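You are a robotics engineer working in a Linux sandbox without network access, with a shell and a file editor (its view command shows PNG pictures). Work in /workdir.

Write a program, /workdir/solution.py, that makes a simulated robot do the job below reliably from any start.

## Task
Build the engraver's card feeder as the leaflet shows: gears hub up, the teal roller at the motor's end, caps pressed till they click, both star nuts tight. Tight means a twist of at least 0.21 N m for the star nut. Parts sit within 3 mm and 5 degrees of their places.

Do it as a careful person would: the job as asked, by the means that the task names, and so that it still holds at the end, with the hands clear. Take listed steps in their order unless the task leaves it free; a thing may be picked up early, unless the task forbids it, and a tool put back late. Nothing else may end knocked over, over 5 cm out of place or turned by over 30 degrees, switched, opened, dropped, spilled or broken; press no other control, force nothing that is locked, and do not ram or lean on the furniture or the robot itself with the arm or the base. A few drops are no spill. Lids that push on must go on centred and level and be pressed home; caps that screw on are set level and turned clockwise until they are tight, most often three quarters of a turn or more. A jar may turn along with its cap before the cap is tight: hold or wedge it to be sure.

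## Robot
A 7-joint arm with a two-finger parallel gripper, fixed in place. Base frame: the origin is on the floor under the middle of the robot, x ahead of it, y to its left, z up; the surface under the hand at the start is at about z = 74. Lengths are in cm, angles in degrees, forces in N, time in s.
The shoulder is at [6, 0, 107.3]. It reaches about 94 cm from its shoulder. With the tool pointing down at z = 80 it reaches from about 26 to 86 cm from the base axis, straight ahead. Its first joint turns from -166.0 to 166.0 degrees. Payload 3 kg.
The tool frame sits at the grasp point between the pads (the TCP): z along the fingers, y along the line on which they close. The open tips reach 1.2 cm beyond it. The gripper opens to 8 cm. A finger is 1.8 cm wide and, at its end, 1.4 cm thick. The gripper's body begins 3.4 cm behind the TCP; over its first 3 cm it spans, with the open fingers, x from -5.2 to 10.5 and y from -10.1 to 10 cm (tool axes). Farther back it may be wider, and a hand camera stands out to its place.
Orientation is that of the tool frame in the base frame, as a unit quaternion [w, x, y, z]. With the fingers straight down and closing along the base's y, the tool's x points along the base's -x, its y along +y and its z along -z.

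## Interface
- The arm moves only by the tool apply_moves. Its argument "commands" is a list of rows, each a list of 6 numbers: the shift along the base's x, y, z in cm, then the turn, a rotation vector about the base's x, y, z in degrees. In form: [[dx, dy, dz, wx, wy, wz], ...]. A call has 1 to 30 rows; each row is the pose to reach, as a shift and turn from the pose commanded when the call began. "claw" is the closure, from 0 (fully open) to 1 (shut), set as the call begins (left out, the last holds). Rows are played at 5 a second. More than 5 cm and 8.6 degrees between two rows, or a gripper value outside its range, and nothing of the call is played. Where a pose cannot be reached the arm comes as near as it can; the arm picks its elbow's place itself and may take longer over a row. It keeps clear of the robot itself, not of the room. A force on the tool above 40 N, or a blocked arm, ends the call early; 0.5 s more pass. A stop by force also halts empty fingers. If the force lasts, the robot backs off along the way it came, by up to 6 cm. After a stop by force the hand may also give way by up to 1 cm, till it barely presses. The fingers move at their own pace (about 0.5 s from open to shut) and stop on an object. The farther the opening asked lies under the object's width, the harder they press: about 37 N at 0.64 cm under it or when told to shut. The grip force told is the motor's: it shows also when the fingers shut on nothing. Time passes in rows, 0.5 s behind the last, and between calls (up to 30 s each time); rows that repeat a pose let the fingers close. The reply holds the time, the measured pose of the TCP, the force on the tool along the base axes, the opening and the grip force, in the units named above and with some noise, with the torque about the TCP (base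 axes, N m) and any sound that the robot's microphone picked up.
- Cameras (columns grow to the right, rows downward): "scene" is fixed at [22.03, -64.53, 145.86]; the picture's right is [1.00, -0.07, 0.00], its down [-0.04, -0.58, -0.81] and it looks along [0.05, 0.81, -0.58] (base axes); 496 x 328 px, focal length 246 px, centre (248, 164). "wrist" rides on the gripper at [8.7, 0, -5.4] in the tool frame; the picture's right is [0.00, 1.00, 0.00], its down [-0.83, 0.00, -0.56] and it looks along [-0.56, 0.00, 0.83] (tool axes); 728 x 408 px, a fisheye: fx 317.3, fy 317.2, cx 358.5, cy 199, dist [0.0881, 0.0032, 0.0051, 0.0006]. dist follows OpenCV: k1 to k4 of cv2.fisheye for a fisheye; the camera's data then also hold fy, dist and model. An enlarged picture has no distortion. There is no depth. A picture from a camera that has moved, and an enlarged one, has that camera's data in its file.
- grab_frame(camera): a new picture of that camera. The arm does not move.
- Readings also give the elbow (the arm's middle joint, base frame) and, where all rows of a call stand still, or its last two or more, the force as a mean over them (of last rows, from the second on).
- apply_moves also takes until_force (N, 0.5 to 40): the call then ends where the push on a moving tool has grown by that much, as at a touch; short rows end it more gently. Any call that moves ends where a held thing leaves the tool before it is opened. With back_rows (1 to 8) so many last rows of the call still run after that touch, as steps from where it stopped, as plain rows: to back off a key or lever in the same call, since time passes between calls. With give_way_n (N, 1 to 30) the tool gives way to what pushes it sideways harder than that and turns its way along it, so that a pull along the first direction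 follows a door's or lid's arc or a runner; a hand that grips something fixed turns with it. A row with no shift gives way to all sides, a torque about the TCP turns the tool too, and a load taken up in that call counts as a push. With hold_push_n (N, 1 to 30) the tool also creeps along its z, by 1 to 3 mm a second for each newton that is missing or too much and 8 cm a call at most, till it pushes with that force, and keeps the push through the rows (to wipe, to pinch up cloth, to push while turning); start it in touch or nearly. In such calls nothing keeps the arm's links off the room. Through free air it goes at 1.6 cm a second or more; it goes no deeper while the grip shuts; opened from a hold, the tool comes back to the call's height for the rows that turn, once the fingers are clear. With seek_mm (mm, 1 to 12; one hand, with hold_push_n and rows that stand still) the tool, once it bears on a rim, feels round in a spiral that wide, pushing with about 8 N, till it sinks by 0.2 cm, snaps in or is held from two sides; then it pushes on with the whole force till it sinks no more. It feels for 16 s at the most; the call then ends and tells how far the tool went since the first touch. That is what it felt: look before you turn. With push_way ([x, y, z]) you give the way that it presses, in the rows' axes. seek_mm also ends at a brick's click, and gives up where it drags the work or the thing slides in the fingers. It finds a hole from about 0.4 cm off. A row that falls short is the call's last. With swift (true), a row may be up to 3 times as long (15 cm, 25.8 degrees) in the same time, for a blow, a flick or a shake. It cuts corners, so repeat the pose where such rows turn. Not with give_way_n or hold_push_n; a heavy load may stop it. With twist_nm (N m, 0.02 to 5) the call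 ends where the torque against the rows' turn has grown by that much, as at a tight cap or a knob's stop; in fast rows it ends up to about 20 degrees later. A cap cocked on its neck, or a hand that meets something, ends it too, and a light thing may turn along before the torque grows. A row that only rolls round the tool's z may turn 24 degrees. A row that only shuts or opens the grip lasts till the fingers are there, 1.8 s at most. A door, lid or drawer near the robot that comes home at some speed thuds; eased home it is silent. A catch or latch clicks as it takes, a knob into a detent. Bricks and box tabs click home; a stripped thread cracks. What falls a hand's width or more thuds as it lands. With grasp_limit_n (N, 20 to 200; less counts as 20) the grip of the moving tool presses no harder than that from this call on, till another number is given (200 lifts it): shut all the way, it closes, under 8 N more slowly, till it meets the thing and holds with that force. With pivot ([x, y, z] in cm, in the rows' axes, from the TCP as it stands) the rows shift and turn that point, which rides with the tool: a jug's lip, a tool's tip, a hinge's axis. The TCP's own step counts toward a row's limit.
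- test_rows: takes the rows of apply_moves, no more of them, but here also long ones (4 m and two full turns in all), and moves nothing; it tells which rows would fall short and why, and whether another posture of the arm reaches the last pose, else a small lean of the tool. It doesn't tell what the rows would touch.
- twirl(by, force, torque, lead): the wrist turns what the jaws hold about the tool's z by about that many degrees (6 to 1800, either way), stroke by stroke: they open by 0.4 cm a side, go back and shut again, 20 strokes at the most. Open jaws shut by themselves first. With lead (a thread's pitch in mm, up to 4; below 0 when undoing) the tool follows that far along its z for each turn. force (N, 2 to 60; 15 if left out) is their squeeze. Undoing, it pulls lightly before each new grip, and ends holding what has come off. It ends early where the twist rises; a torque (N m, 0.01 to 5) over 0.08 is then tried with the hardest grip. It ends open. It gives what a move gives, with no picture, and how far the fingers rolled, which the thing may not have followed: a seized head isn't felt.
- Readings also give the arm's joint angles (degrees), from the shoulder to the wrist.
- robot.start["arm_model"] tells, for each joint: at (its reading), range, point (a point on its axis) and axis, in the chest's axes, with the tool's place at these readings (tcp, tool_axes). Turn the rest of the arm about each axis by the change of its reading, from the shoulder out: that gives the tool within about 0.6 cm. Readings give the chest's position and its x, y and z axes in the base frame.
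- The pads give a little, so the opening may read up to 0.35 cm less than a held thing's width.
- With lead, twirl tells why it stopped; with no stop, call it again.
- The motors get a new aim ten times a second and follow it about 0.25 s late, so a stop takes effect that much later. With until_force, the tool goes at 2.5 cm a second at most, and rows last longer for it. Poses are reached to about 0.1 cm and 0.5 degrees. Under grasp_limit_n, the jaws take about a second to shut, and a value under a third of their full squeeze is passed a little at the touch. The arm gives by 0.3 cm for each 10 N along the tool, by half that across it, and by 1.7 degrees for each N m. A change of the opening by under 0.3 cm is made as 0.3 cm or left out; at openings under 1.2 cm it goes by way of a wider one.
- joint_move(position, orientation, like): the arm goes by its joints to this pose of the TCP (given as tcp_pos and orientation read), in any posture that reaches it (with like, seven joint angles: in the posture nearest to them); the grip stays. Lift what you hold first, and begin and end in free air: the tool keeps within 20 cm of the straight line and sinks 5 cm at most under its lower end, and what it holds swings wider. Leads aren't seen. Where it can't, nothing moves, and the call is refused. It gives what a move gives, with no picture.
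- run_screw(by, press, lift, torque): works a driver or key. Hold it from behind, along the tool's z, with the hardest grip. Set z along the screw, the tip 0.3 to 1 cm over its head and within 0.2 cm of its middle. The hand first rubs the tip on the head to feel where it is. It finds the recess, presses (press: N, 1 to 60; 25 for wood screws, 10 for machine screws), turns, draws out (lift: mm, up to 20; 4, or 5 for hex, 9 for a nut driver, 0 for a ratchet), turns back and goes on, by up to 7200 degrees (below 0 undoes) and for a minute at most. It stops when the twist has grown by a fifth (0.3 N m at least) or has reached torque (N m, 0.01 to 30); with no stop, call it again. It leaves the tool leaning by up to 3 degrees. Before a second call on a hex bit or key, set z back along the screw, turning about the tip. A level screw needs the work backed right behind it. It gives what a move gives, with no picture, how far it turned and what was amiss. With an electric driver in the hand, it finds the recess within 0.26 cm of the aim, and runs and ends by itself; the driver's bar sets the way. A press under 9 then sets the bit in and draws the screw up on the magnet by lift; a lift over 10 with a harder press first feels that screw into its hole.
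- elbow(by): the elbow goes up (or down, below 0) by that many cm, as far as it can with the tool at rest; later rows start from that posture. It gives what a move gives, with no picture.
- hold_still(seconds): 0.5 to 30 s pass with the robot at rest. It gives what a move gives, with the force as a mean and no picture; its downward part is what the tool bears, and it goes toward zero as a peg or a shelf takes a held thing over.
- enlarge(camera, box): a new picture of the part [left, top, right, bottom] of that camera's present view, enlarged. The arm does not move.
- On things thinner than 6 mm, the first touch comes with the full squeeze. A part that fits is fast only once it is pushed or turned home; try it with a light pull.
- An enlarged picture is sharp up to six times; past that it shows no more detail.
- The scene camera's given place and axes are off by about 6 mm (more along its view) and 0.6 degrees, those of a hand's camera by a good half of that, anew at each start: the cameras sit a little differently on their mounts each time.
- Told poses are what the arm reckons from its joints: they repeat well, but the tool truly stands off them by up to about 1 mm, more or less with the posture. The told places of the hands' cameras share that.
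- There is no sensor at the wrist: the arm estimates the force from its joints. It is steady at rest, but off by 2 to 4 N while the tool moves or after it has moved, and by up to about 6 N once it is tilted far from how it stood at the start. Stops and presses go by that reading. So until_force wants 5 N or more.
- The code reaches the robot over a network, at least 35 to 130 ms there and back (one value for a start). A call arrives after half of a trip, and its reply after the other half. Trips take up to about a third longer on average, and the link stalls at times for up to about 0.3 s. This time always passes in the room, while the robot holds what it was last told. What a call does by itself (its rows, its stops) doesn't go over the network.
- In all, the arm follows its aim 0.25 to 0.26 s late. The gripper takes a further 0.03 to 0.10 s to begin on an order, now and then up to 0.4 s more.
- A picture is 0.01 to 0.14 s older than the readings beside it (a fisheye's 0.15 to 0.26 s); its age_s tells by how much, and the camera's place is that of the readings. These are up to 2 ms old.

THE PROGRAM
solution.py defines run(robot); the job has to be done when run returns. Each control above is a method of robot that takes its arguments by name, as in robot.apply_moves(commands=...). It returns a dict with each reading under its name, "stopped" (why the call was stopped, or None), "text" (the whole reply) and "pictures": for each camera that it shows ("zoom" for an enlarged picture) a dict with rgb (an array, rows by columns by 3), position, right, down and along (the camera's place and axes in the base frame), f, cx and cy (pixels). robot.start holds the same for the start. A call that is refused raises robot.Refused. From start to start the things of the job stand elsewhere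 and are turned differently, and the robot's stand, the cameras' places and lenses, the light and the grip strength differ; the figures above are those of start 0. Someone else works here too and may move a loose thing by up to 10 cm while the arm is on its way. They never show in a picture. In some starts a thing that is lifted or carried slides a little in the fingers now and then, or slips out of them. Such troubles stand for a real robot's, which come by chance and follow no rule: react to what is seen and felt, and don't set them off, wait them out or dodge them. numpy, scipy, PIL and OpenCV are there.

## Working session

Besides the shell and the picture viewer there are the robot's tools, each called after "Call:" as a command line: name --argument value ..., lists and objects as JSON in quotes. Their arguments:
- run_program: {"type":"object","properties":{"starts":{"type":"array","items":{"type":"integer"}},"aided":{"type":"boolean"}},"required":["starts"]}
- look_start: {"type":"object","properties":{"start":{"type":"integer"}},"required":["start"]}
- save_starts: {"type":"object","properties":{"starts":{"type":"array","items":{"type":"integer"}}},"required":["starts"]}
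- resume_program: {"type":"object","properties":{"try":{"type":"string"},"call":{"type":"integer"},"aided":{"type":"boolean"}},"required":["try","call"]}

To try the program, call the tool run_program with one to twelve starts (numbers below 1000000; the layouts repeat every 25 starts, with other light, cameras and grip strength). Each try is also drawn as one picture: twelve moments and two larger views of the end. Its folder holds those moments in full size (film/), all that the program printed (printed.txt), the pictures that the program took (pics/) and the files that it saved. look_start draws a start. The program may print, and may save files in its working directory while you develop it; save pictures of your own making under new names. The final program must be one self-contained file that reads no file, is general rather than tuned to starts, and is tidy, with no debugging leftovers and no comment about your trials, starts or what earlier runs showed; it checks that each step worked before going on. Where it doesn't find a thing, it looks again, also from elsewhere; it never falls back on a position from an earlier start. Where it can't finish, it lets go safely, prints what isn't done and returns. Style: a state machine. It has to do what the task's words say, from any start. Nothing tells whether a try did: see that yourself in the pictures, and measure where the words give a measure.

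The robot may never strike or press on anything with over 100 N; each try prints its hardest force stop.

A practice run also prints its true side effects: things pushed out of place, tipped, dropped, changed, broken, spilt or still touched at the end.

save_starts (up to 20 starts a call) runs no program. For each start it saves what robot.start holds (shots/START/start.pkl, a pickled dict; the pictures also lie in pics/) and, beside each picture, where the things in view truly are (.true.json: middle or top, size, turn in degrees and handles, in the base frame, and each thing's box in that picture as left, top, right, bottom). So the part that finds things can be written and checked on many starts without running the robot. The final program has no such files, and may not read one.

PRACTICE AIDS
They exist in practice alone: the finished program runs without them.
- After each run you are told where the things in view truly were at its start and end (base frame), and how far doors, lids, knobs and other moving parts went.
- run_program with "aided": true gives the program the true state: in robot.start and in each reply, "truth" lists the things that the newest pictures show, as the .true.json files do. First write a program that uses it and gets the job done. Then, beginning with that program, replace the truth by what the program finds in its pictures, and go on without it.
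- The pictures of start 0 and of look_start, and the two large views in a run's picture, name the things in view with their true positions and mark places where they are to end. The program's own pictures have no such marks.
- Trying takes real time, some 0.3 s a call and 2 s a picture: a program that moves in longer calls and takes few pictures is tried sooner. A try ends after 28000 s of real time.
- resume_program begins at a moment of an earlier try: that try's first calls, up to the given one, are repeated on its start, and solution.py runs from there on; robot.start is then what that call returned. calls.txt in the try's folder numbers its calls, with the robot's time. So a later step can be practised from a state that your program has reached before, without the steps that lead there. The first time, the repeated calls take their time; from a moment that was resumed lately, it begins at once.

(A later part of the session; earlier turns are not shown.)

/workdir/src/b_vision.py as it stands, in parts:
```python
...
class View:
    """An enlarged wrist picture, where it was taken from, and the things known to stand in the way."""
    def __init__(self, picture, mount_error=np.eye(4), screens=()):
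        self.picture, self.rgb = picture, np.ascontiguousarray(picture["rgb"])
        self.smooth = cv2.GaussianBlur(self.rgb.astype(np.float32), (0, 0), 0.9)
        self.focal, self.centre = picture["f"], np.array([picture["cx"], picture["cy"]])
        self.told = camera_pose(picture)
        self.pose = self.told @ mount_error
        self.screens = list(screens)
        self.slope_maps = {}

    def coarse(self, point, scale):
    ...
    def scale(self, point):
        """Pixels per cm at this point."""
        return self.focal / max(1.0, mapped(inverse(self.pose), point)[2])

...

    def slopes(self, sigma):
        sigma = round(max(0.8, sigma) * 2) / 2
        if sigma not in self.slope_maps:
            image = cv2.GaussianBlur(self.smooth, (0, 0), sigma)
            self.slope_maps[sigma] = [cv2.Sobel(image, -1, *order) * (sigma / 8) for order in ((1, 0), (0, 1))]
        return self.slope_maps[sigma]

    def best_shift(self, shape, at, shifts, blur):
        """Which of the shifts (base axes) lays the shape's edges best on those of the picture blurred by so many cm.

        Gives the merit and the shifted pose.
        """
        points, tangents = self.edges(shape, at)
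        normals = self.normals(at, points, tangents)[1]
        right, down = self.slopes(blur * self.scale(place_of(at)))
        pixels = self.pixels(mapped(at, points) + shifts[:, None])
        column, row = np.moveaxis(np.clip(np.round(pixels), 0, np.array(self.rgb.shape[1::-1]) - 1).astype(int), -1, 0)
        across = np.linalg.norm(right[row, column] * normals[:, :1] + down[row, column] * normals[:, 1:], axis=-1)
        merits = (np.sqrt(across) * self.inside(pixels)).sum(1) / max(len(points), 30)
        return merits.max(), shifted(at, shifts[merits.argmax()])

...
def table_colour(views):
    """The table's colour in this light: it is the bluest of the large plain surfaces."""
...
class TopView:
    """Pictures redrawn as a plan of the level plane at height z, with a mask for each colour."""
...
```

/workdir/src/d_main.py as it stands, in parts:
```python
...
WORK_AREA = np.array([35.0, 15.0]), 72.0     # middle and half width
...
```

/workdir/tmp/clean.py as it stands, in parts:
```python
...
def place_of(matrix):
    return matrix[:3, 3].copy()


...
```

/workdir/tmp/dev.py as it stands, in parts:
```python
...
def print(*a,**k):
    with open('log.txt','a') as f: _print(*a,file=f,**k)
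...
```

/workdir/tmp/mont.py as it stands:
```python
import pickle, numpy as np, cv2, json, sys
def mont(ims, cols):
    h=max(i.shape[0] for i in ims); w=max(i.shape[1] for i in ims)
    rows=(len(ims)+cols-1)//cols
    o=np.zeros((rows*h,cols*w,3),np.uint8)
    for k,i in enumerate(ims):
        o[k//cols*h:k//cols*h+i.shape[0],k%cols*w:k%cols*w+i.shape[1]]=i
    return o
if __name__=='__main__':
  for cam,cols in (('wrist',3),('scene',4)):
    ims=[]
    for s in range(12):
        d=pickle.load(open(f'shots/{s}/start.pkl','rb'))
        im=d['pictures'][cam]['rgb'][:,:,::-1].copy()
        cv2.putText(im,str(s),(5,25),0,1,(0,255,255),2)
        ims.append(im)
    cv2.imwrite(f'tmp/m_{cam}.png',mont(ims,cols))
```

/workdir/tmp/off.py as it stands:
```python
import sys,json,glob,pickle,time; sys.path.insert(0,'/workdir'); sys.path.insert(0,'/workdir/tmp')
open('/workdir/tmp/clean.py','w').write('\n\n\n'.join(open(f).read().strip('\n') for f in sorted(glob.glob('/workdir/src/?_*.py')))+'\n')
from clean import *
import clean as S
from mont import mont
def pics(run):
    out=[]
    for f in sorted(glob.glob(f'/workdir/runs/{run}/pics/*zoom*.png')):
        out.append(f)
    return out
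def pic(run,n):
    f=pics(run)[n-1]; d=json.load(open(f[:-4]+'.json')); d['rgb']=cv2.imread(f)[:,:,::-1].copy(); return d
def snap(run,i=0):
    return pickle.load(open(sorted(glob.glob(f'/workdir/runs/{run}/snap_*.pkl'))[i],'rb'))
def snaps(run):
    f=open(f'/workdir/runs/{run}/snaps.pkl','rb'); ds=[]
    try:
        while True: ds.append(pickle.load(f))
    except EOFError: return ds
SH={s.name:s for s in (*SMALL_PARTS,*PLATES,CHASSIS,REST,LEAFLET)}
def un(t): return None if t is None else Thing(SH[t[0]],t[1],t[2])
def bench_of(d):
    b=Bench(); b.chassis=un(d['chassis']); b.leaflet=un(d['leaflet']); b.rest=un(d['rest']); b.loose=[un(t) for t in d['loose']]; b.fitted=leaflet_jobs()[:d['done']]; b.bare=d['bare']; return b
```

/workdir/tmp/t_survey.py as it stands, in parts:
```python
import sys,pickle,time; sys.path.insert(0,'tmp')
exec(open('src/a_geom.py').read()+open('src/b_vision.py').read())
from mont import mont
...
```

Call:
run_program --starts '[1,2,4,5,6,7,8,9,10,12,19,22]'

```text
start 1: the program ran to its end; ended at 606 s after 399 calls; force stops 0; side effects: none; picture: runs/023_start1/film.png
truly, at the start (base frame, cm): feeder chassis middle [47.6, 40.0, 78.1], turned -155.0 degrees; feeder deck middle [33.0, 63.7, 75.7], turned -41.0 degrees; bearing bar middle [38.2, 69.5, 75.8], turned -41.0 degrees; drive gear middle [23.8, 40.7, 74.6], turned -58.0 degrees; drive roller middle [45.5, 18.3, 75.1], turned -112.0 degrees; cleaning roller middle [55.5, 21.1, 75.1], turned -62.0 degrees; drive gear middle [32.0, 47.1, 74.6], turned -17.0 degrees; drive roller middle [50.9, 23.2, 75.1], turned -42.0 degrees; pinch roller middle [64.1, 24.8, 75.1], turned 87.0 degrees; drive gear middle [24.3, 59.2, 74.6], turned -43.0 degrees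; drive roller middle [71.1, 16.7, 75.1], turned -117.0 degrees; pinch roller middle [60.2, 28.1, 75.1], turned 136.0 degrees; idler gear middle [20.8, 45.3, 74.6], turned -90.0 degrees; spacer sleeve middle [63.4, 36.5, 75.2], turned -118.0 degrees; idler gear middle [9.6, 54.6, 74.6], turned 42.0 degrees; spacer sleeve middle [66.4, 40.0, 75.2], turned 27.0 degrees
truly, at the end (base frame, cm): feeder chassis middle [47.6, 40.0, 78.1], turned -155.0 degrees; feeder deck middle [33.0, 63.7, 75.7], turned -41.0 degrees; bearing bar middle [38.2, 69.5, 75.8], turned -41.0 degrees; drive gear middle [23.8, 40.7, 74.6], turned -58.0 degrees; drive roller middle [45.5, 18.3, 75.1], turned -112.0 degrees; cleaning roller middle [55.5, 21.1, 75.1], turned -62.0 degrees; drive gear middle [32.0, 47.1, 74.6], turned -17.0 degrees; drive roller middle [50.9, 23.2, 75.1], turned -42.0 degrees; pinch roller middle [64.1, 24.8, 75.1], turned 87.0 degrees; drive gear middle [24.3, 59.2, 74.6], turned -43.0 degrees; drive roller middle [71.1, 16.7, 75.1], turned -117.0 degrees; pinch roller middle [60.2, 28.1, 75.1], turned 136.0 degrees; idler gear middle [20.8, 45.3, 74.6], turned -90.0 degrees; spacer sleeve middle [63.4, 36.5, 75.2], turned -118.0 degrees; idler gear middle [9.6, 54.6, 74.6], turned 42.0 degrees; spacer sleeve middle [66.4, 40.0, 75.2], turned 27.0 degrees

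start 2: the program ran to its end; ended at 992 s after 596 calls; force stops 0; side effects: none; picture: runs/023_start2/film.png
truly, at the start (base frame, cm): feeder chassis middle [50.0, 26.4, 78.1], turned 16.0 degrees; feeder deck middle [44.2, 51.5, 75.7], turned -53.0 degrees; bearing bar middle [50.5, 56.2, 75.8], turned -53.0 degrees; drive gear middle [33.8, 33.8, 74.6], turned 54.0 degrees; drive roller middle [60.1, -1.0, 75.1], turned -147.0 degrees; cleaning roller middle [64.0, 2.1, 75.1], turned -105.0 degrees; drive gear middle [40.9, 38.3, 74.6], turned -45.0 degrees; drive roller middle [76.4, 13.7, 75.1], turned -103.0 degrees; pinch roller middle [79.1, -6.3, 75.1], turned 51.0 degrees; drive gear middle [36.5, 63.4, 74.6], turned 153.0 degrees; drive roller middle [62.0, -8.3, 75.1], turned -165.0 degrees; pinch roller middle [54.6, 13.1, 75.1], turned -77.0 degrees; idler gear middle [25.4, 37.9, 74.6], turned 124.0 degrees; spacer sleeve middle [67.6, -6.2, 75.2], turned -116.0 degrees; idler gear middle [26.0, 47.6, 74.6], turned 118.0 degrees; spacer sleeve middle [69.4, -18.5, 75.2], turned 61.0 degrees
truly, at the end (base frame, cm): feeder chassis middle [50.0, 26.4, 78.1], turned 16.0 degrees; feeder deck middle [50.6, 24.5, 77.2], turned 16.0 degrees; bearing bar middle [50.5, 56.2, 75.8], turned -53.0 degrees; drive roller middle [44.8, 24.2, 78.6], turned -37.0 degrees; drive roller middle [50.2, 25.7, 78.6], turned -82.0 degrees; drive roller middle [55.6, 27.3, 78.6], turned -128.0 degrees

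start 4: the program ran to its end; ended at 753 s after 489 calls; force stops 0; side effects: none; picture: runs/023_start4/film.png
truly, at the start (base frame, cm): feeder chassis middle [45.2, 42.8, 78.1], turned 31.0 degrees; feeder deck middle [37.3, 66.3, 75.7], turned -55.0 degrees; bearing bar middle [43.7, 70.8, 75.8], turned -55.0 degrees; drive gear middle [35.1, 49.6, 74.6], turned -64.0 degrees; drive roller middle [46.3, 27.2, 75.1], turned 27.0 degrees; cleaning roller middle [62.3, 31.6, 75.1], turned -119.0 degrees; drive gear middle [24.1, 57.8, 74.6], turned 115.0 degrees; drive roller middle [47.9, 12.5, 75.1], turned 179.0 degrees; pinch roller middle [65.4, 9.1, 75.1], turned -65.0 degrees; drive gear middle [27.6, 80.7, 74.6], turned 95.0 degrees; drive roller middle [58.2, 8.3, 75.1], turned -158.0 degrees; pinch roller middle [52.6, 28.7, 75.1], turned -68.0 degrees; idler gear middle [30.9, 56.1, 74.6], turned -1.0 degrees; spacer sleeve middle [54.8, 32.6, 75.2], turned 76.0 degrees; idler gear middle [21.3, 69.6, 74.6], turned -33.0 degrees; spacer sleeve middle [72.6, 26.2, 75.2], turned -127.0 degrees
truly, at the end (base frame, cm): feeder chassis middle [45.2, 42.8, 78.1], turned 31.0 degrees; feeder deck middle [46.2, 41.1, 77.2], turned 31.0 degrees; bearing bar middle [43.7, 70.8, 75.8], turned -55.0 degrees; drive gear middle [40.8, 39.4, 76.0], turned 17.0 degrees; drive gear middle [45.6, 42.2, 76.0], turned 91.0 degrees; drive roller middle [45.6, 42.2, 78.6], turned -155.0 degrees; pinch roller middle [51.7, 42.9, 78.5], turned 7.0 degrees; drive gear middle [50.4, 45.1, 76.0], turned -13.0 degrees; drive roller middle [50.4, 45.1, 78.6], turned -127.0 degrees; idler gear middle [43.2, 40.8, 76.0], turned -80.0 degrees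; idler gear middle [47.9, 43.7, 76.0], turned -123.0 degrees; spacer sleeve middle [53.3, 46.8, 78.7], turned -132.0 degrees; shaft cap middle [51.7, 42.9, 80.5], turned 137.0 degrees; star nut middle [69.1, 3.2, 74.8], turned 167.0 degrees; deck rest middle [39.6, 67.9, 74.7], turned -55.0 degrees; leaflet middle [71.2, 58.4, 87.3], turned -52.0 degrees

start 5: the program ran to its end; ended at 1074 s after 543 calls; force stops 0; side effects: none; picture: runs/023_start5/film.png
truly, at the start (base frame, cm): feeder chassis middle [46.9, 34.0, 78.1], turned -144.0 degrees; feeder deck middle [32.3, 64.6, 75.7], turned -42.0 degrees; bearing bar middle [37.5, 70.4, 75.8], turned -42.0 degrees; drive gear middle [33.1, 44.7, 74.6], turned 1.0 degrees; drive roller middle [62.2, 21.1, 75.1], turned -156.0 degrees; cleaning roller middle [65.3, 34.0, 75.1], turned 129.0 degrees; drive gear middle [29.6, 37.5, 74.6], turned 142.0 degrees; drive roller middle [61.1, 5.9, 75.1], turned 86.0 degrees; pinch roller middle [69.6, 8.1, 75.1], turned -73.0 degrees; drive gear middle [28.4, 57.3, 74.6], turned -42.0 degrees; drive roller middle [78.1, 11.7, 75.1], turned -35.0 degrees; pinch roller middle [57.7, 26.7, 75.1], turned -116.0 degrees; spacer sleeve middle [60.2, 31.0, 75.2], turned 28.0 degrees; shaft cap middle [60.3, 47.8, 74.7], turned -98.0 degrees; shaft cap middle [68.3, 30.4, 74.7], turned -162.0 degrees; shaft cap middle [84.1, 17.4, 74.7], turned -122.0 degrees
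truly, at the end (base frame, cm): feeder chassis middle [46.7, 33.9, 78.1], turned -144.0 degrees; feeder deck middle [45.5, 35.4, 77.2], turned -144.0 degrees; bearing bar middle [46.3, 34.4, 80.3], turned -144.0 degrees; drive roller middle [50.8, 37.7, 78.6], turned -129.0 degrees; cleaning roller middle [49.3, 39.8, 78.6], turned 175.0 degrees; drive roller middle [46.3, 34.4, 78.6], turned 123.0 degrees; pinch roller middle [40.3, 33.2, 78.6], turned -2.0 degrees; drive roller middle [41.8, 31.1, 78.6], turned -3.0 degrees; pinch roller middle [44.8, 36.5, 78.6], turned -60.0 degrees; spacer sleeve middle [39.0, 29.2, 78.7], turned -173.0 degrees; shaft cap middle [49.3, 39.8, 80.5], turned -47.0 degrees; shaft cap middle [44.8, 36.6, 80.5], turned -147.0 degrees; shaft cap middle [40.2, 33.3, 80.5], turned -91.0 degrees; star nut middle [53.6, 39.7, 81.5], turned -62.0 degrees; star nut middle [39.0, 29.2, 81.5], turned 175.0 degrees; deck rest middle [34.2, 66.7, 74.7], turned -42.0 degrees

start 6: the program ran to its end; ended at 595 s after 455 calls; force stops 0; side effects: none; picture: runs/023_start6/film.png
truly, at the start (base frame, cm): feeder chassis middle [36.4, 33.9, 78.1], turned 179.0 degrees; feeder deck middle [25.8, 63.7, 75.7], turned -41.0 degrees; bearing bar middle [30.9, 69.6, 75.8], turned -41.0 degrees; drive gear middle [24.0, 44.2, 74.6], turned -142.0 degrees; drive roller middle [58.6, 18.5, 75.1], turned 74.0 degrees; cleaning roller middle [64.0, 28.0, 75.1], turned 19.0 degrees; drive gear middle [21.5, 55.7, 74.6], turned -42.0 degrees; drive roller middle [58.1, 29.1, 75.1], turned -34.0 degrees; pinch roller middle [66.6, 35.5, 75.1], turned 40.0 degrees; drive gear middle [12.4, 73.0, 74.6], turned -67.0 degrees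; drive roller middle [49.8, 21.3, 75.1], turned -86.0 degrees; pinch roller middle [53.8, 24.7, 75.1], turned -38.0 degrees; idler gear middle [15.2, 44.5, 74.6], turned 117.0 degrees; spacer sleeve middle [56.1, 42.5, 75.2], turned -161.0 degrees; idler gear middle [14.8, 59.0, 74.6], turned -17.0 degrees; spacer sleeve middle [73.3, 14.0, 75.2], turned -5.0 degrees
truly, at the end (base frame, cm): feeder chassis middle [36.4, 33.9, 78.1], turned 179.0 degrees; feeder deck middle [25.8, 63.7, 75.7], turned -41.0 degrees; bearing bar middle [30.9, 69.6, 75.8], turned -41.0 degrees; drive gear middle [24.0, 44.2, 74.6], turned -142.0 degrees; drive roller middle [58.6, 18.5, 75.1], turned 74.0 degrees; cleaning roller middle [64.0, 28.0, 75.1], turned 19.0 degrees; drive gear middle [21.5, 55.7, 74.6], turned -42.0 degrees; drive roller middle [58.1, 29.1, 75.1], turned -34.0 degrees; pinch roller middle [66.6, 35.5, 75.1], turned 40.0 degrees; drive gear middle [12.4, 73.0, 74.6], turned -67.0 degrees; drive roller middle [49.8, 21.3, 75.1], turned -86.0 degrees; pinch roller middle [53.8, 24.7, 75.1], turned -38.0 degrees; idler gear middle [15.2, 44.5, 74.6], turned 117.0 degrees; spacer sleeve middle [56.1, 42.5, 75.2], turned -161.0 degrees; idler gear middle [14.8, 59.0, 74.6], turned -17.0 degrees; spacer sleeve middle [73.3, 14.0, 75.2], turned -5.0 degrees

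start 7: the program did not end by itself; ended at 43 s after 30 calls; force stops 0; side effects: none; picture: runs/023_start7/film.png
truly, at the start (base frame, cm): feeder chassis middle [53.8, 26.2, 78.1], turned 50.0 degrees; feeder deck middle [41.3, 51.2, 75.7], turned -59.0 degrees; bearing bar middle [47.9, 55.3, 75.8], turned -59.0 degrees; drive gear middle [47.9, 38.8, 74.6], turned 164.0 degrees; drive roller middle [43.3, 13.8, 75.1], turned -145.0 degrees; cleaning roller middle [60.7, 4.8, 75.1], turned -67.0 degrees; drive gear middle [31.0, 31.1, 74.6], turned -134.0 degrees; drive roller middle [43.3, 5.0, 75.1], turned -91.0 degrees; pinch roller middle [63.3, -3.5, 75.1], turned -26.0 degrees; drive gear middle [21.3, 57.6, 74.6], turned -5.0 degrees; drive roller middle [55.4, -0.4, 75.1], turned 77.0 degrees; pinch roller middle [59.1, 11.8, 75.1], turned -180.0 degrees; idler gear middle [37.6, 33.5, 74.6], turned 160.0 degrees; spacer sleeve middle [49.2, 6.8, 75.2], turned -31.0 degrees; idler gear middle [19.1, 43.9, 74.6], turned -122.0 degrees; spacer sleeve middle [36.4, 17.7, 75.2], turned 42.0 degrees
truly, at the end (base frame, cm): feeder chassis middle [53.8, 26.2, 78.1], turned 50.0 degrees; feeder deck middle [41.3, 51.2, 75.7], turned -59.0 degrees; bearing bar middle [47.9, 55.3, 75.8], turned -59.0 degrees; drive gear middle [47.9, 38.8, 74.6], turned 164.0 degrees; drive roller middle [43.3, 13.8, 75.1], turned -145.0 degrees; cleaning roller middle [60.7, 4.8, 75.1], turned -67.0 degrees; drive gear middle [31.0, 31.1, 74.6], turned -134.0 degrees; drive roller middle [43.3, 5.0, 75.1], turned -91.0 degrees; pinch roller middle [63.3, -3.5, 75.1], turned -26.0 degrees; drive gear middle [21.3, 57.6, 74.6], turned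 -5.0 degrees; drive roller middle [55.4, -0.4, 75.1], turned 77.0 degrees; pinch roller middle [59.1, 11.8, 75.1], turned -180.0 degrees; idler gear middle [37.6, 33.5, 74.6], turned 160.0 degrees; spacer sleeve middle [49.2, 6.8, 75.2], turned -31.0 degrees; idler gear middle [19.1, 43.9, 74.6], turned -122.0 degrees; spacer sleeve middle [36.4, 17.7, 75.2], turned 42.0 degrees

start 8: the program ran to its end; ended at 1187 s after 558 calls; force stops 1, the hardest at 41 N; side effects: none; picture: runs/023_start8/film.png
truly, at the start (base frame, cm): feeder chassis middle [46.7, 53.3, 78.1], turned -132.0 degrees; feeder deck middle [28.2, 73.8, 75.7], turned -41.0 degrees; bearing bar middle [33.4, 79.6, 75.8], turned -41.0 degrees; drive gear middle [43.7, 67.2, 74.6], turned -98.0 degrees; drive roller middle [45.8, 31.1, 75.1], turned 120.0 degrees; cleaning roller middle [62.9, 31.8, 75.1], turned 130.0 degrees; drive gear middle [27.1, 46.4, 74.6], turned 122.0 degrees; drive roller middle [65.7, 25.6, 75.1], turned -48.0 degrees; pinch roller middle [73.2, 36.7, 75.1], turned -31.0 degrees; drive gear middle [22.5, 56.5, 74.6], turned -144.0 degrees; drive roller middle [60.4, 27.6, 75.1], turned -134.0 degrees; pinch roller middle [54.3, 45.8, 75.1], turned 157.0 degrees; idler gear middle [29.6, 60.5, 74.6], turned 72.0 degrees; spacer sleeve middle [32.2, 42.3, 75.2], turned -48.0 degrees; idler gear middle [13.0, 56.0, 74.6], turned -86.0 degrees; spacer sleeve middle [57.3, 49.5, 75.2], turned 42.0 degrees
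truly, at the end (base frame, cm): feeder chassis middle [46.6, 53.3, 78.1], turned -132.0 degrees; feeder deck middle [45.1, 54.6, 77.2], turned -132.0 degrees; bearing bar middle [46.0, 53.7, 80.3], turned -132.0 degrees; drive roller middle [49.8, 57.9, 78.6], turned 142.0 degrees; cleaning roller middle [47.8, 59.7, 78.6], turned -167.0 degrees; drive roller middle [42.3, 49.5, 78.6], turned -9.0 degrees; pinch roller middle [40.4, 51.3, 78.6], turned 22.0 degrees; drive roller middle [46.1, 53.7, 78.6], turned -145.0 degrees; pinch roller middle [44.1, 55.5, 78.6], turned -170.0 degrees; spacer sleeve middle [40.0, 47.1, 78.7], turned -66.0 degrees; shaft cap middle [47.8, 59.7, 80.5], turned 159.0 degrees; shaft cap middle [44.1, 55.5, 80.5], turned -25.0 degrees; shaft cap middle [40.4, 51.3, 80.5], turned 176.0 degrees; star nut middle [52.0, 60.5, 81.5], turned -108.0 degrees; star nut middle [40.0, 47.0, 81.5], turned 127.0 degrees; leaflet middle [67.1, 67.9, 87.3], turned -34.0 degrees

start 9: the program ran to its end; ended at 786 s after 421 calls; force stops 0; side effects: none; picture: runs/023_start9/film.png
truly, at the start (base frame, cm): feeder chassis middle [62.1, 4.4, 78.1], turned -178.0 degrees; feeder deck middle [56.3, 42.8, 75.7], turned -87.0 degrees; bearing bar middle [64.0, 43.3, 75.8], turned -87.0 degrees; drive gear middle [56.3, 15.4, 74.6], turned 91.0 degrees; drive roller middle [39.8, 4.0, 75.1], turned -162.0 degrees; cleaning roller middle [66.2, -5.6, 75.1], turned -177.0 degrees; drive gear middle [44.9, 20.8, 74.6], turned 160.0 degrees; drive roller middle [48.0, -6.4, 75.1], turned -35.0 degrees; pinch roller middle [42.4, -10.6, 75.1], turned 153.0 degrees; drive gear middle [46.9, 37.4, 74.6], turned -132.0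 degrees; drive roller middle [49.8, -13.1, 75.1], turned -20.0 degrees; pinch roller middle [44.8, -0.2, 75.1], turned -91.0 degrees; idler gear middle [38.7, 24.4, 74.6], turned 13.0 degrees; spacer sleeve middle [52.2, -23.6, 75.2], turned 157.0 degrees; idler gear middle [36.9, 31.4, 74.6], turned 123.0 degrees; spacer sleeve middle [43.6, 11.6, 75.2], turned -141.0 degrees
truly, at the end (base frame, cm): feeder chassis middle [62.1, 4.4, 78.1], turned -178.0 degrees; feeder deck middle [62.0, 6.3, 77.2], turned -178.0 degrees; bearing bar middle [64.0, 43.3, 75.8], turned -87.0 degrees; drive gear middle [67.8, 5.2, 76.0], turned -175.0 degrees; drive roller middle [39.8, 4.0, 75.1], turned -162.0 degrees; cleaning roller middle [66.2, -5.6, 75.1], turned -177.0 degrees; drive gear middle [62.1, 5.1, 76.0], turned 141.0 degrees; drive roller middle [67.7, 5.2, 78.6], turned -15.0 degrees; pinch roller middle [42.4, -10.6, 75.1], turned 153.0 degrees; drive gear middle [56.5, 4.9, 76.0], turned -130.0 degrees; drive roller middle [62.1, 5.1, 78.6], turned 11.0 degrees; pinch roller middle [44.8, -0.2, 75.1], turned -91.0 degrees; idler gear middle [64.9, 5.2, 76.0], turned -65.0 degrees; spacer sleeve middle [52.2, -23.6, 75.2], turned 157.0 degrees; idler gear middle [59.3, 5.0, 76.0], turned 45.0 degrees; spacer sleeve middle [43.6, 11.6, 75.2], turned -141.0 degrees

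start 10: the program ran to its end; ended at 578 s after 440 calls; force stops 0; side effects: none; picture: runs/023_start10/film.png
truly, at the start (base frame, cm): feeder chassis middle [43.3, 41.8, 78.1], turned 92.0 degrees; feeder deck middle [30.3, 65.2, 75.7], turned -42.0 degrees; bearing bar middle [35.5, 71.1, 75.8], turned -42.0 degrees; drive gear middle [30.7, 52.2, 74.6], turned 0.0 degrees; drive roller middle [61.8, 27.0, 75.1], turned -83.0 degrees; cleaning roller middle [65.0, 41.3, 75.1], turned -25.0 degrees; drive gear middle [22.9, 55.1, 74.6], turned -2.0 degrees; drive roller middle [67.3, 21.9, 75.1], turned 129.0 degrees; pinch roller middle [81.8, 37.1, 75.1], turned -41.0 degrees; drive gear middle [16.3, 71.2, 74.6], turned 172.0 degrees; drive roller middle [57.2, 17.7, 75.1], turned -60.0 degrees; pinch roller middle [63.3, 34.7, 75.1], turned 71.0 degrees; idler gear middle [26.3, 43.4, 74.6], turned -128.0 degrees; spacer sleeve middle [49.5, 63.0, 75.2], turned -137.0 degrees; idler gear middle [16.9, 57.5, 74.6], turned 165.0 degrees; spacer sleeve middle [76.8, 27.1, 75.2], turned -74.0 degrees
truly, at the end (base frame, cm): feeder chassis middle [43.3, 41.8, 78.1], turned 92.0 degrees; feeder deck middle [30.3, 65.2, 75.7], turned -42.0 degrees; bearing bar middle [35.5, 71.1, 75.8], turned -42.0 degrees; drive gear middle [30.7, 52.2, 74.6], turned 0.0 degrees; drive roller middle [61.8, 27.0, 75.1], turned -83.0 degrees; cleaning roller middle [65.0, 41.3, 75.1], turned -25.0 degrees; drive gear middle [22.9, 55.1, 74.6], turned -2.0 degrees; drive roller middle [67.3, 21.9, 75.1], turned 129.0 degrees; pinch roller middle [81.8, 37.1, 75.1], turned -41.0 degrees; drive gear middle [16.3, 71.2, 74.6], turned 172.0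 degrees; drive roller middle [57.2, 17.7, 75.1], turned -60.0 degrees; pinch roller middle [63.3, 34.7, 75.1], turned 71.0 degrees; idler gear middle [26.3, 43.4, 74.6], turned -128.0 degrees; spacer sleeve middle [49.5, 63.0, 75.2], turned -137.0 degrees; idler gear middle [16.9, 57.5, 74.6], turned 165.0 degrees; spacer sleeve middle [76.8, 27.1, 75.2], turned -74.0 degrees

start 12: the program ran to its end; ended at 1062 s after 530 calls; force stops 0; side effects: none; picture: runs/023_start12/film.png
truly, at the start (base frame, cm): feeder chassis middle [64.1, -14.5, 78.1], turned 61.0 degrees; feeder deck middle [71.4, 9.9, 75.7], turned -107.0 degrees; bearing bar middle [78.8, 7.5, 75.8], turned -107.0 degrees; drive gear middle [47.2, -0.8, 74.6], turned -37.0 degrees; drive roller middle [47.1, -22.5, 75.1], turned -58.0 degrees; cleaning roller middle [53.4, -38.0, 75.1], turned -96.0 degrees; drive gear middle [60.7, 9.6, 74.6], turned -129.0 degrees; drive roller middle [43.4, -39.2, 75.1], turned -101.0 degrees; pinch roller middle [50.0, -56.1, 75.1], turned -135.0 degrees; drive gear middle [64.3, 23.8, 74.6], turned -98.0 degrees; drive roller middle [41.1, -48.4, 75.1], turned -16.0 degrees; pinch roller middle [56.6, -31.1, 75.1], turned -25.0 degrees; idler gear middle [56.0, 0.9, 74.6], turned 163.0 degrees; spacer sleeve middle [37.8, -28.9, 75.2], turned 5.0 degrees; idler gear middle [55.3, 9.2, 74.6], turned 177.0 degrees; spacer sleeve middle [62.3, -37.3, 75.2], turned -103.0 degrees
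truly, at the end (base frame, cm): feeder chassis middle [64.1, -14.5, 78.1], turned 61.0 degrees; feeder deck middle [65.8, -15.4, 77.2], turned 61.0 degrees; bearing bar middle [64.7, -14.8, 80.3], turned -119.0 degrees; drive gear middle [62.0, -19.7, 76.0], turned -66.0 degrees; drive roller middle [61.9, -19.7, 78.6], turned -58.0 degrees; cleaning roller middle [64.2, -20.9, 78.6], turned -120.0 degrees; drive gear middle [64.7, -14.8, 76.0], turned -174.0 degrees; drive roller middle [64.7, -14.8, 78.6], turned -92.0 degrees; pinch roller middle [69.7, -11.1, 78.6], turned -155.0 degrees; drive gear middle [67.4, -9.9, 76.0], turned -147.0 degrees; drive roller middle [67.4, -9.9, 78.6], turned 5.0 degrees; pinch roller middle [66.9, -16.1, 78.6], turned -60.0 degrees; spacer sleeve middle [69.1, -6.9, 78.7], turned 40.0 degrees; spacer sleeve middle [60.3, -22.6, 78.7], turned -78.0 degrees; shaft cap middle [64.2, -21.0, 80.5], turned -61.0 degrees; shaft cap middle [67.0, -16.1, 80.5], turned 76.0 degrees

start 19: the program ran to its end; ended at 1066 s after 562 calls; force stops 0; side effects: none; picture: runs/023_start19/film.png
truly, at the start (base frame, cm): feeder chassis middle [26.1, 48.6, 78.1], turned -178.0 degrees; feeder deck middle [11.1, 76.2, 75.7], turned -35.0 degrees; bearing bar middle [15.6, 82.5, 75.8], turned -35.0 degrees; drive gear middle [12.2, 59.8, 74.6], turned -30.0 degrees; drive roller middle [51.3, 45.8, 75.1], turned -32.0 degrees; cleaning roller middle [48.1, 40.3, 75.1], turned -25.0 degrees; drive gear middle [0.8, 65.2, 74.6], turned 116.0 degrees; drive roller middle [40.1, 31.0, 75.1], turned -66.0 degrees; pinch roller middle [41.8, 40.7, 75.1], turned -78.0 degrees; drive gear middle [-6.7, 69.7, 74.6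], turned 36.0 degrees; drive roller middle [48.5, 25.5, 75.1], turned 2.0 degrees; pinch roller middle [38.5, 59.6, 75.1], turned 145.0 degrees; idler gear middle [7.3, 50.5, 74.6], turned -55.0 degrees; spacer sleeve middle [37.4, 68.3, 75.2], turned 6.0 degrees; idler gear middle [11.3, 66.1, 74.6], turned 30.0 degrees; spacer sleeve middle [58.5, 20.6, 75.2], turned 88.0 degrees
truly, at the end (base frame, cm): feeder chassis middle [26.1, 48.5, 78.1], turned -179.0 degrees; feeder deck middle [26.1, 50.5, 77.2], turned -179.0 degrees; bearing bar middle [26.1, 49.2, 80.3], turned 1.0 degrees; drive gear middle [31.7, 49.3, 76.0], turned 11.0 degrees; drive roller middle [26.1, 49.2, 78.6], turned -5.0 degrees; cleaning roller middle [31.6, 51.9, 78.6], turned -9.0 degrees; drive gear middle [26.1, 49.2, 76.0], turned 102.0 degrees; drive roller middle [31.7, 49.3, 78.6], turned -14.0 degrees; pinch roller middle [20.4, 51.7, 78.6], turned -71.0 degrees; drive gear middle [20.4, 49.1, 76.0], turned 27.0 degrees; drive roller middle [20.5, 49.1, 78.6], turned 63.0 degrees; pinch roller middle [26.0, 51.8, 78.6], turned 141.0 degrees; idler gear middle [23.3, 49.1, 76.0], turned 112.0 degrees; spacer sleeve middle [17.1, 49.0, 78.7], turned -180.0 degrees; shaft cap middle [31.6, 51.9, 80.5], turned 102.0 degrees; shaft cap middle [20.4, 51.7, 80.5], turned 152.0 degrees

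start 22: the program ran to its end; ended at 1097 s after 566 calls; force stops 0; side effects: none; picture: runs/023_start22/film.png
truly, at the start (base frame, cm): feeder chassis middle [35.9, 53.6, 78.1], turned -76.0 degrees; feeder deck middle [26.2, 79.4, 75.7], turned -55.0 degrees; bearing bar middle [32.6, 83.9, 75.8], turned -55.0 degrees; drive gear middle [20.7, 62.7, 74.6], turned -57.0 degrees; drive roller middle [39.4, 34.6, 75.1], turned 82.0 degrees; cleaning roller middle [46.4, 41.0, 75.1], turned -1.0 degrees; drive gear middle [18.3, 69.7, 74.6], turned -45.0 degrees; drive roller middle [49.3, 30.2, 75.1], turned -50.0 degrees; pinch roller middle [53.1, 11.1, 75.1], turned 79.0 degrees; drive gear middle [12.7, 73.9, 74.6], turned -81.0 degrees; drive roller middle [58.6, 30.3, 75.1], turned 67.0 degrees; pinch roller middle [54.1, 52.4, 75.1], turned 33.0 degrees; idler gear middle [20.7, 49.1, 74.6], turned 145.0 degrees; spacer sleeve middle [46.1, 16.5, 75.2], turned 84.0 degrees; idler gear middle [11.9, 60.1, 74.6], turned 130.0 degrees; spacer sleeve middle [41.6, 27.8, 75.2], turned -77.0 degrees
truly, at the end (base frame, cm): feeder chassis middle [35.8, 53.6, 78.1], turned -76.0 degrees; feeder deck middle [34.0, 53.1, 77.2], turned -76.0 degrees; bearing bar middle [35.1, 53.4, 80.3], turned -76.0 degrees; drive roller middle [33.8, 58.9, 78.6], turned 46.0 degrees; cleaning roller middle [31.3, 58.3, 78.6], turned 88.0 degrees; drive roller middle [35.2, 53.4, 78.6], turned -79.0 degrees; pinch roller middle [34.1, 47.4, 78.6], turned 49.0 degrees; drive roller middle [36.6, 48.0, 78.6], turned 51.0 degrees; pinch roller middle [32.7, 52.8, 78.6], turned -28.0 degrees; spacer sleeve middle [37.4, 44.7, 78.7], turned 117.0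 degrees; spacer sleeve middle [32.9, 62.1, 78.7], turned -53.0 degrees; shaft cap middle [31.3, 58.2, 80.5], turned -7.0 degrees; shaft cap middle [34.0, 47.4, 80.5], turned 148.0 degrees; shaft cap middle [32.6, 52.8, 80.5], turned -62.0 degrees; star nut middle [32.9, 62.2, 81.5], turned 83.0 degrees; star nut middle [37.4, 44.7, 81.5], turned -168.0 degrees
```

```bash
cd /workdir; cat > tmp/sum.sh <<'E'
#!/bin/bash
for d in $(ls -dv /workdir/runs/$1_start*); do echo "== $(basename $d)"; grep -h '^##' $d/log.txt | sed -E 's/(CHO SEARCH@[0-9]+ ){3,}/CHO SEARCH... /g' | cut -c4-260; done
E
chmod +x tmp/sum.sh; tmp/sum.sh 023; cat runs/023_start7/printed.txt | tail -5; tail -5 runs/023_start7/log.txt | cut -c1-200
```

```text
== 023_start1
END done 0 calls 399 real 1015 grip 0.2 SUR CAL SUR CAL SUR CAL SUR CAL SUR CAL SUR CAL SUR CAL SUR CAL SUR CAL SUR CAL SUR CAL SUR CAL SUR
== 023_start2
7 drive roller c182: CHO LOC GRA LOC LOC GRA CAR ALI THR REL CHE
END done 16 calls 596 real 2070 grip 38.9 CHO SEARCH... CHO
== 023_start4
5 idler gear c141: CHO LOC GRA CAR ALI CAR ALI CAR ALI THR REL CHE
END done 17 calls 489 real 1689 grip 29.8 CHO LOC GRA LOC GRA LOC GRA LOC GRA LOC GRA LOC GRA LOC GRA LOC GRA LOC GRA LOC SEARCH@471 CHO LOC GRA LOC GRA LOC
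== 023_start5
5 idler gear c151: CHO SEARCH@111 CHO LOC GRA CAR ALI THR REL CHE
20 star nut c542: CHO LOC GRA CAR SET_DOWN@489 SEARCH@493 CHO LOC GRA CAR ALI THR SCR CHE TIG CHE TIG CHE
END done 20 calls 543 real 3889 grip 38.7 CHO
== 023_start6
END done 0 calls 455 real 1011 grip 0.2 SUR CAL SUR CAL SUR CAL SUR CAL SUR CAL SUR CAL SUR CAL SUR CAL SUR CAL SUR CAL SUR CAL SUR CAL SUR
== 023_start7
== 023_start8
3 drive gear c110: CHO LOC GRA LOC SEARCH@86 CHO LOC GRA CAR ALI THR REL CHE
18 bearing bar c457: CHO LOC GRA CAR SET_DOWN@421 SEARCH@425 CHO LOC GRA CAR ALI THR REL CHE PRE CHE
20 star nut c557: CHO LOC GRA CAR ALI THR SCR CHE TIG CHE TIG CHE TIG CHE
END done 20 calls 558 real 4159 grip 26.9 CHO
== 023_start9
survey 19 leaflet True
1 drive gear c64: CHO LOC GRA CAR SEARCH@40 CHO LOC GRA CAR ALI THR REL CHE
END done 8 calls 421 real 1521 grip 35.6 CHO SEARCH... CHO
== 023_start10
END done 0 calls 440 real 989 grip 0.2 SUR SUR CAL SUR CAL SUR CAL SUR CAL SUR CAL SUR CAL SUR CAL SUR CAL SUR CAL SUR CAL SUR CAL SUR
== 023_start12
16 cap c390: CHO LOC GRA LOC SEARCH@357 CHO LOC GRA CAR ALI THR REL CHE PRE CHE
END done 20 calls 530 real 3922 grip 31.9 CHO
== 023_start19
1 drive gear c89: SUR CAL CHO LOC GRA CAR ALI THR REL CHE
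18 bearing bar c470: CHO LOC GRA CAR SET_DOWN@442 SEARCH@446 CHO LOC GRA CAR ALI THR REL CHE
END done 20 calls 562 real 3834 grip 21.7 CHO
== 023_start22
6 deck c163: CHO LOC SEARCH@134 CHO LOC SEARCH@140 CHO LOC GRA CAR ALI THR REL CHE
8 drive roller c214: CHO LOC GRA CAR SEARCH@190 CHO LOC GRA CAR ALI THR REL CHE
17 cap c438: CHO LOC GRA CAR SET_DOWN@402 SEARCH@406 CHO LOC GRA CAR ALI THR REL CHE PRE CHE
18 bearing bar c473: CHO LOC GRA CAR SET_DOWN@445 SEARCH@449 CHO LOC GRA CAR ALI THR REL CHE
END done 20 calls 566 real 3892 grip 23.9 CHO
   v10 flat chassis 0.93 [54.40 26.12 73.96] yaw 49.6 lean 0.2
   v1 small 
   v4 small drive g 1.00, idler g 1.00, drive g 0.96
   v5 small idler g 1.00, drive g 0.97
   v6 small 
```

```bash
cd /workdir; cat runs/023_start7/printed.txt | head; tail -3 runs/023_start7/calls.txt | cut -c1-200; for s in 1 6 10 19; do echo == $s; grep -E "^   v" runs/023_start$s/log.txt | head -10 | cut -c1-120; done; dmesg 2>/dev/null | tail -3; df -h /workdir | tail -1
```

```text
28 41.8 s apply_moves
29 42.9 s hold_still
30 42.9 s enlarge
== 1
   v1 leaflet leaflet 0.73 [3.89 80.33 74.42] yaw 135.4 lean 60.1
   v7 flat chassis 0.22 [-6.08 52.71 73.84] yaw 135.0 lean 0.9
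   v8 flat chassis 0.18 [-6.77 54.62 74.11] yaw 134.7 lean 0.2
   v9 flat chassis 0.14 [-6.12 54.98 73.90] yaw 134.2 lean 0.3
   v10 flat chassis 0.17 [-7.29 55.71 74.02] yaw 134.7 lean 0.2
   v11 leaflet leaflet 0.75 [6.34 82.35 74.42] yaw 135.9 lean 59.8
   v17 flat chassis 0.24 [-3.77 50.01 74.28] yaw 135.0 lean 1.2
   v18 flat chassis 0.19 [-0.68 48.50 73.98] yaw 134.7 lean 0.3
   v19 flat chassis 0.15 [-1.21 50.05 74.05] yaw 134.3 lean 0.4
   v20 flat chassis 0.15 [-3.09 51.53 73.85] yaw 134.5 lean 0.4
== 6
   v1 leaflet leaflet 1.00 [49.04 57.78 74.42] yaw 40.8 lean 59.9
   v7 flat chassis 0.25 [39.58 33.57 74.06] yaw 148.7 lean 0.0
   v8 flat chassis 0.15 [40.50 35.56 73.93] yaw 151.3 lean 0.6
   v9 flat chassis 0.23 [37.31 33.60 74.08] yaw 149.0 lean 0.3
   v10 flat chassis 0.17 [39.30 34.89 73.96] yaw 147.1 lean 0.5
   v11 leaflet leaflet 0.75 [81.72 -2.45 74.40] yaw -46.4 lean 60.0
   v17 flat chassis 0.16 [78.66 -11.85 74.18] yaw -137.1 lean 0.5
   v18 flat chassis 0.09 [79.22 -12.04 74.00] yaw -137.5 lean 0.1
   v19 flat chassis 0.33 [80.66 -14.11 73.79] yaw -137.2 lean 0.8
   v20 flat chassis 0.17 [81.15 -12.04 74.18] yaw -137.2 lean 0.2
== 10
   v7 leaflet leaflet 0.74 [-1.33 78.42 74.43] yaw 147.7 lean 59.9
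   v13 flat chassis 0.23 [-11.31 73.59 74.11] yaw 56.7 lean 0.5
   v14 flat chassis 0.21 [-8.96 75.43 73.92] yaw 58.2 lean 0.5
   v15 flat chassis 0.24 [-8.47 74.46 73.58] yaw 56.8 lean 1.8
   v16 flat chassis 0.11 [-11.18 76.31 73.67] yaw 56.8 lean 0.3
   v17 leaflet leaflet 1.00 [58.59 61.35 74.56] yaw 57.7 lean 60.2
   v23 flat chassis 0.33 [56.84 69.79 73.88] yaw -33.1 lean 0.1
   v24 flat chassis 0.32 [56.70 69.81 74.07] yaw -33.2 lean 0.3
   v25 flat chassis 0.33 [56.65 69.80 73.91] yaw -33.1 lean 0.3
   v26 flat chassis 0.34 [56.65 69.74 74.07] yaw -33.2 lean 0.2
== 19
   v1 leaflet leaflet 0.74 [83.50 28.83 74.40] yaw -32.8 lean 59.8
   v7 flat chassis 0.22 [82.47 16.22 74.35] yaw -122.6 lean 0.9
   v8 flat chassis 0.14 [83.80 18.12 74.12] yaw -122.7 lean 0.1
   v9 flat chassis 0.15 [84.45 19.10 73.81] yaw -122.2 lean 0.4
   v10 flat chassis 0.17 [84.13 18.58 74.18] yaw -122.8 lean 0.1
   v11 leaflet leaflet 0.87 [39.96 70.60 74.34] yaw 57.5 lean 59.7
   v17 flat chassis 0.91 [25.92 48.21 73.09] yaw -178.8 lean 0.5
   v18 flat chassis 0.93 [26.16 47.90 73.19] yaw -178.7 lean 0.8
   v19 flat chassis 0.97 [26.46 48.54 73.06] yaw -178.8 lean 0.5
   v20 flat chassis 0.93 [26.26 48.96 73.15] yaw -178.8 lean 0.1
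/dev/vda        252G  2.6G   79G   4% /
```

```bash
cd /workdir && python3 - <<'E'
def sub(f,a,b):
    s=open(f).read(); assert s.count(a)==1,(f,a,s.count(a)); open(f,'w').write(s.replace(a,b))
V='src/b_vision.py'
sub(V,'''    def slopes(self, sigma):
        sigma = round(max(0.8, sigma) * 2) / 2
        if sigma not in self.slope_maps:
            image = cv2.GaussianBlur(self.smooth, (0, 0), sigma)
            self.slope_maps[sigma] = [cv2.Sobel(image, -1, *order) * (sigma / 8) for order in ((1, 0), (0, 1))]
        return self.slope_maps[sigma]
''','''    @lru_cache(maxsize=4)
    def slopes(self, sigma):
        image = cv2.GaussianBlur(self.smooth, (0, 0), sigma)
        return [cv2.Sobel(image, -1, *order) * (sigma / 8) for order in ((1, 0), (0, 1))]
''')
sub(V,"        self.slope_maps = {}\n","")
sub(V,"self.slopes(blur * self.scale(place_of(at)))","self.slopes(max(1.0, round(2 * blur * self.scale(place_of(at))) / 2))")
E
cat > tmp/sub.py <<'E'
def sub(f,a,b):
    f='/workdir/src/'+{'G':'a_geom','V':'b_vision','A':'c_arm','M':'d_main'}[f]+'.py'
    s=open(f).read(); assert s.count(a)==1,(f,a,s.count(a)); open(f,'w').write(s.replace(a,b))
E
cd tmp && cat > mksurv.py <<'E'
from off import *
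import os,re
os.makedirs('/workdir/surv',exist_ok=True)
for d in sorted(glob.glob('/workdir/runs/'+sys.argv[1]+'_start*')):
    run=os.path.basename(d); s=int(run.split('start')[1])
    ds=[x for x in snaps(run) if x['state']=='SURVEY'][:3]
    for k,x in enumerate(ds):
        P=[pic(run,x['n']+i+1) for i in range(6)]
        for p in P: p['rgb']=cv2.imencode('.png',p['rgb'])[1]
        pickle.dump(P,open(f'/workdir/surv/{s}_{k}.pkl','wb'))
E
python3 mksurv.py 023; ls ../surv; cat >> off.py <<'E'
def surv(name):
    P=pickle.load(open(f'/workdir/surv/{name}.pkl','rb'))
    return [View(dict(p,rgb=cv2.imdecode(p['rgb'],1))) for p in P]
def truth(s):
    out=[]
    for f in glob.glob(f'/workdir/shots/{s%25}/pics/*.true.json'):
        for t in json.load(open(f))['things']:
            if not any(o['name']==t['name'] and np.allclose(o['centre'],t['centre'],atol=.3) for o in out): out.append(t)
    return out
E
cat > t1.py <<'E'
from off import *
ims=[]
for n in ('1_0','6_0','10_0'):
    V=surv(n); tb=table_colour(V); plan=TopView(V,tb,*WORK_AREA,0.5,75.2); print(n,tb)
    m=np.zeros_like(plan.rgb); m[plan.masks['table']]=(0,0,200); m[plan.masks['pale']]=(255,255,255); m[plan.masks['dark']]=(255,0,0)
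    ims.append(cv2.resize(np.vstack([plan.rgb,m]),None,fx=2,fy=2,interpolation=cv2.INTER_NEAREST)[:,:,::-1])
cv2.imwrite('a.png',np.hstack(ims))
E
python3 t1.py
```

```text
10_0.pkl
10_1.pkl
10_2.pkl
12_0.pkl
19_0.pkl
19_1.pkl
1_0.pkl
1_1.pkl
1_2.pkl
22_0.pkl
2_0.pkl
4_0.pkl
5_0.pkl
6_0.pkl
6_1.pkl
6_2.pkl
7_0.pkl
8_0.pkl
9_0.pkl
1_0 [187.20903 194.86752 207.44604]
6_0 [111.9051  121.15634 135.08762]
10_0 [156.75537 168.30844 190.21783]
```

View /workdir/tmp/a.png

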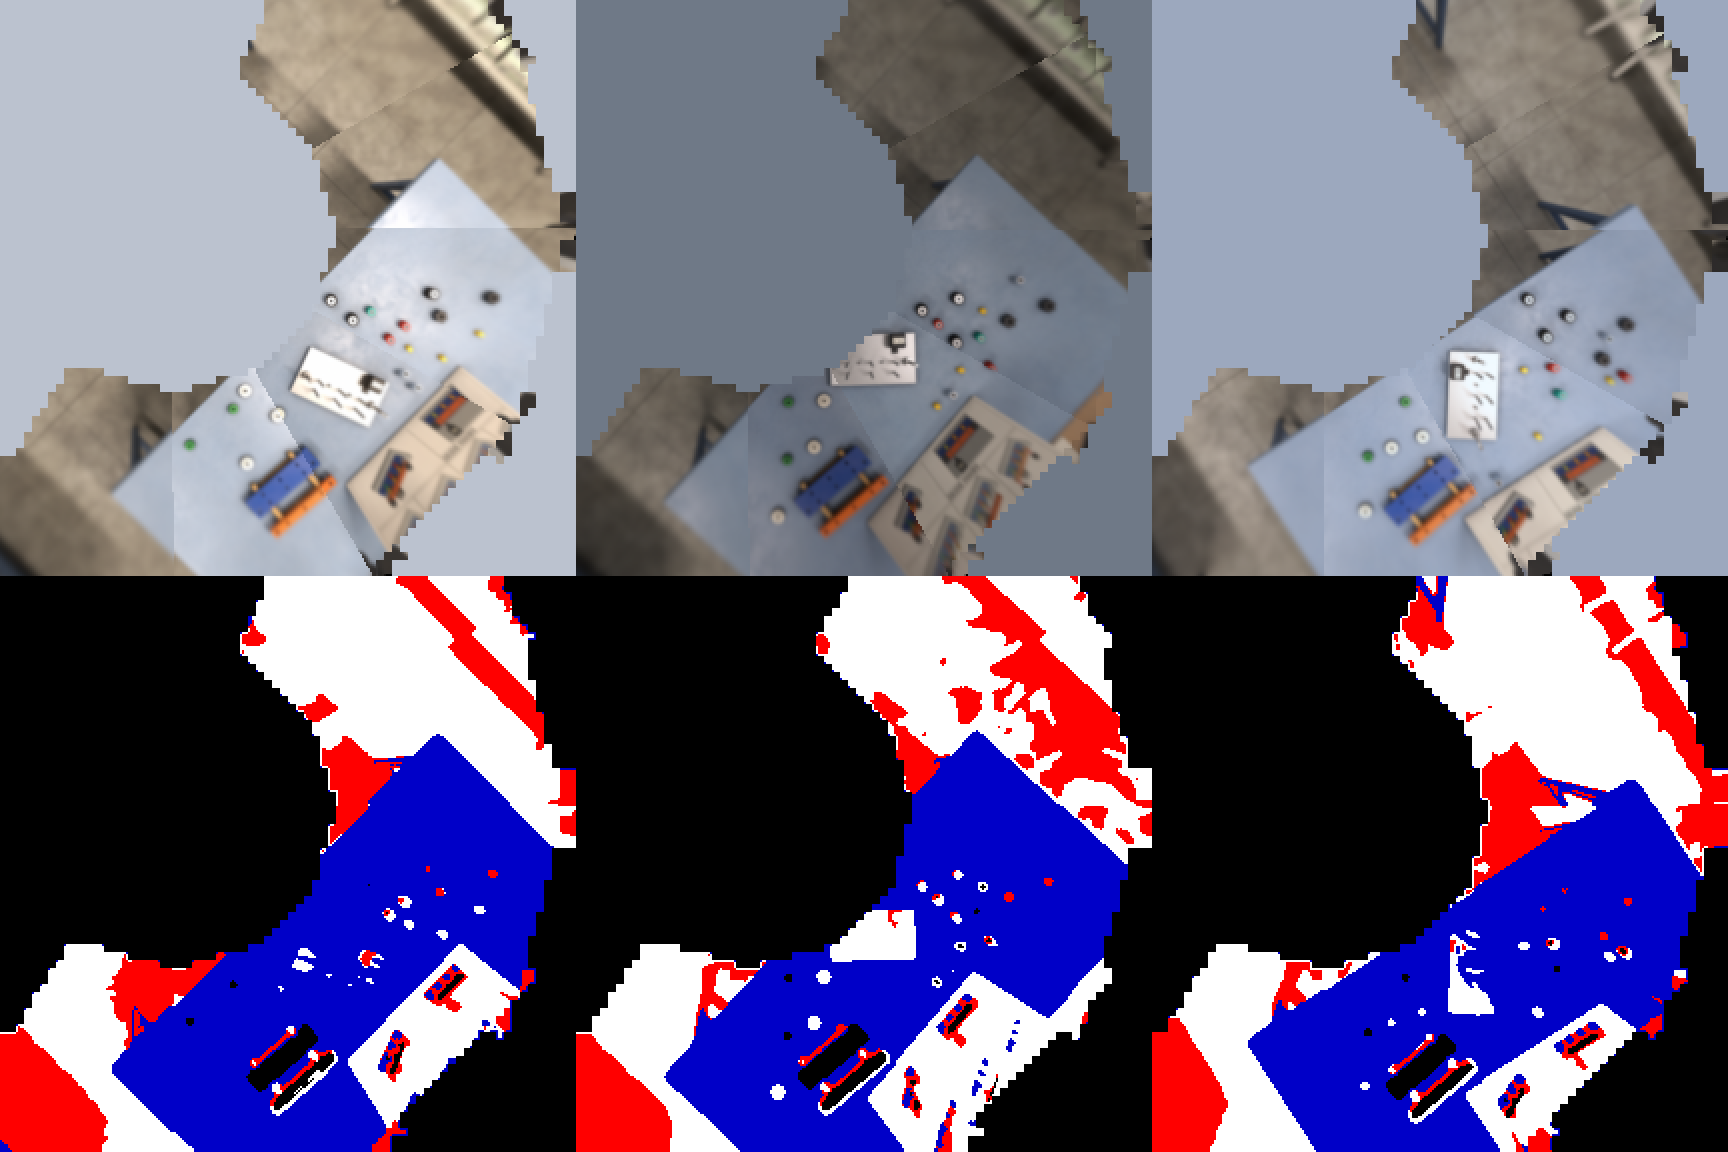

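Call:
save_starts --starts '[25,26,27,28,29,30,31,32,33,34,35,36,37,38,39,40,41,42,43,44]'

```text
shots/25: start.pkl, pics/000_scene.true.json, pics/000_wrist.true.json
shots/26: start.pkl, pics/000_scene.true.json, pics/000_wrist.true.json
shots/27: start.pkl, pics/000_scene.true.json, pics/000_wrist.true.json
shots/28: start.pkl, pics/000_scene.true.json, pics/000_wrist.true.json
shots/29: start.pkl, pics/000_scene.true.json, pics/000_wrist.true.json
shots/30: start.pkl, pics/000_scene.true.json, pics/000_wrist.true.json
shots/31: start.pkl, pics/000_scene.true.json, pics/000_wrist.true.json
shots/32: start.pkl, pics/000_scene.true.json, pics/000_wrist.true.json
shots/33: start.pkl, pics/000_scene.true.json, pics/000_wrist.true.json
shots/34: start.pkl, pics/000_scene.true.json, pics/000_wrist.true.json
shots/35: start.pkl, pics/000_scene.true.json, pics/000_wrist.true.json
shots/36: start.pkl, pics/000_scene.true.json, pics/000_wrist.true.json
shots/37: start.pkl, pics/000_scene.true.json, pics/000_wrist.true.json
shots/38: start.pkl, pics/000_scene.true.json, pics/000_wrist.true.json
shots/39: start.pkl, pics/000_scene.true.json, pics/000_wrist.true.json
shots/40: start.pkl, pics/000_scene.true.json, pics/000_wrist.true.json
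shots/41: start.pkl, pics/000_scene.true.json, pics/000_wrist.true.json
shots/42: start.pkl, pics/000_scene.true.json, pics/000_wrist.true.json
shots/43: start.pkl, pics/000_scene.true.json, pics/000_wrist.true.json
shots/44: start.pkl, pics/000_scene.true.json, pics/000_wrist.true.json
```

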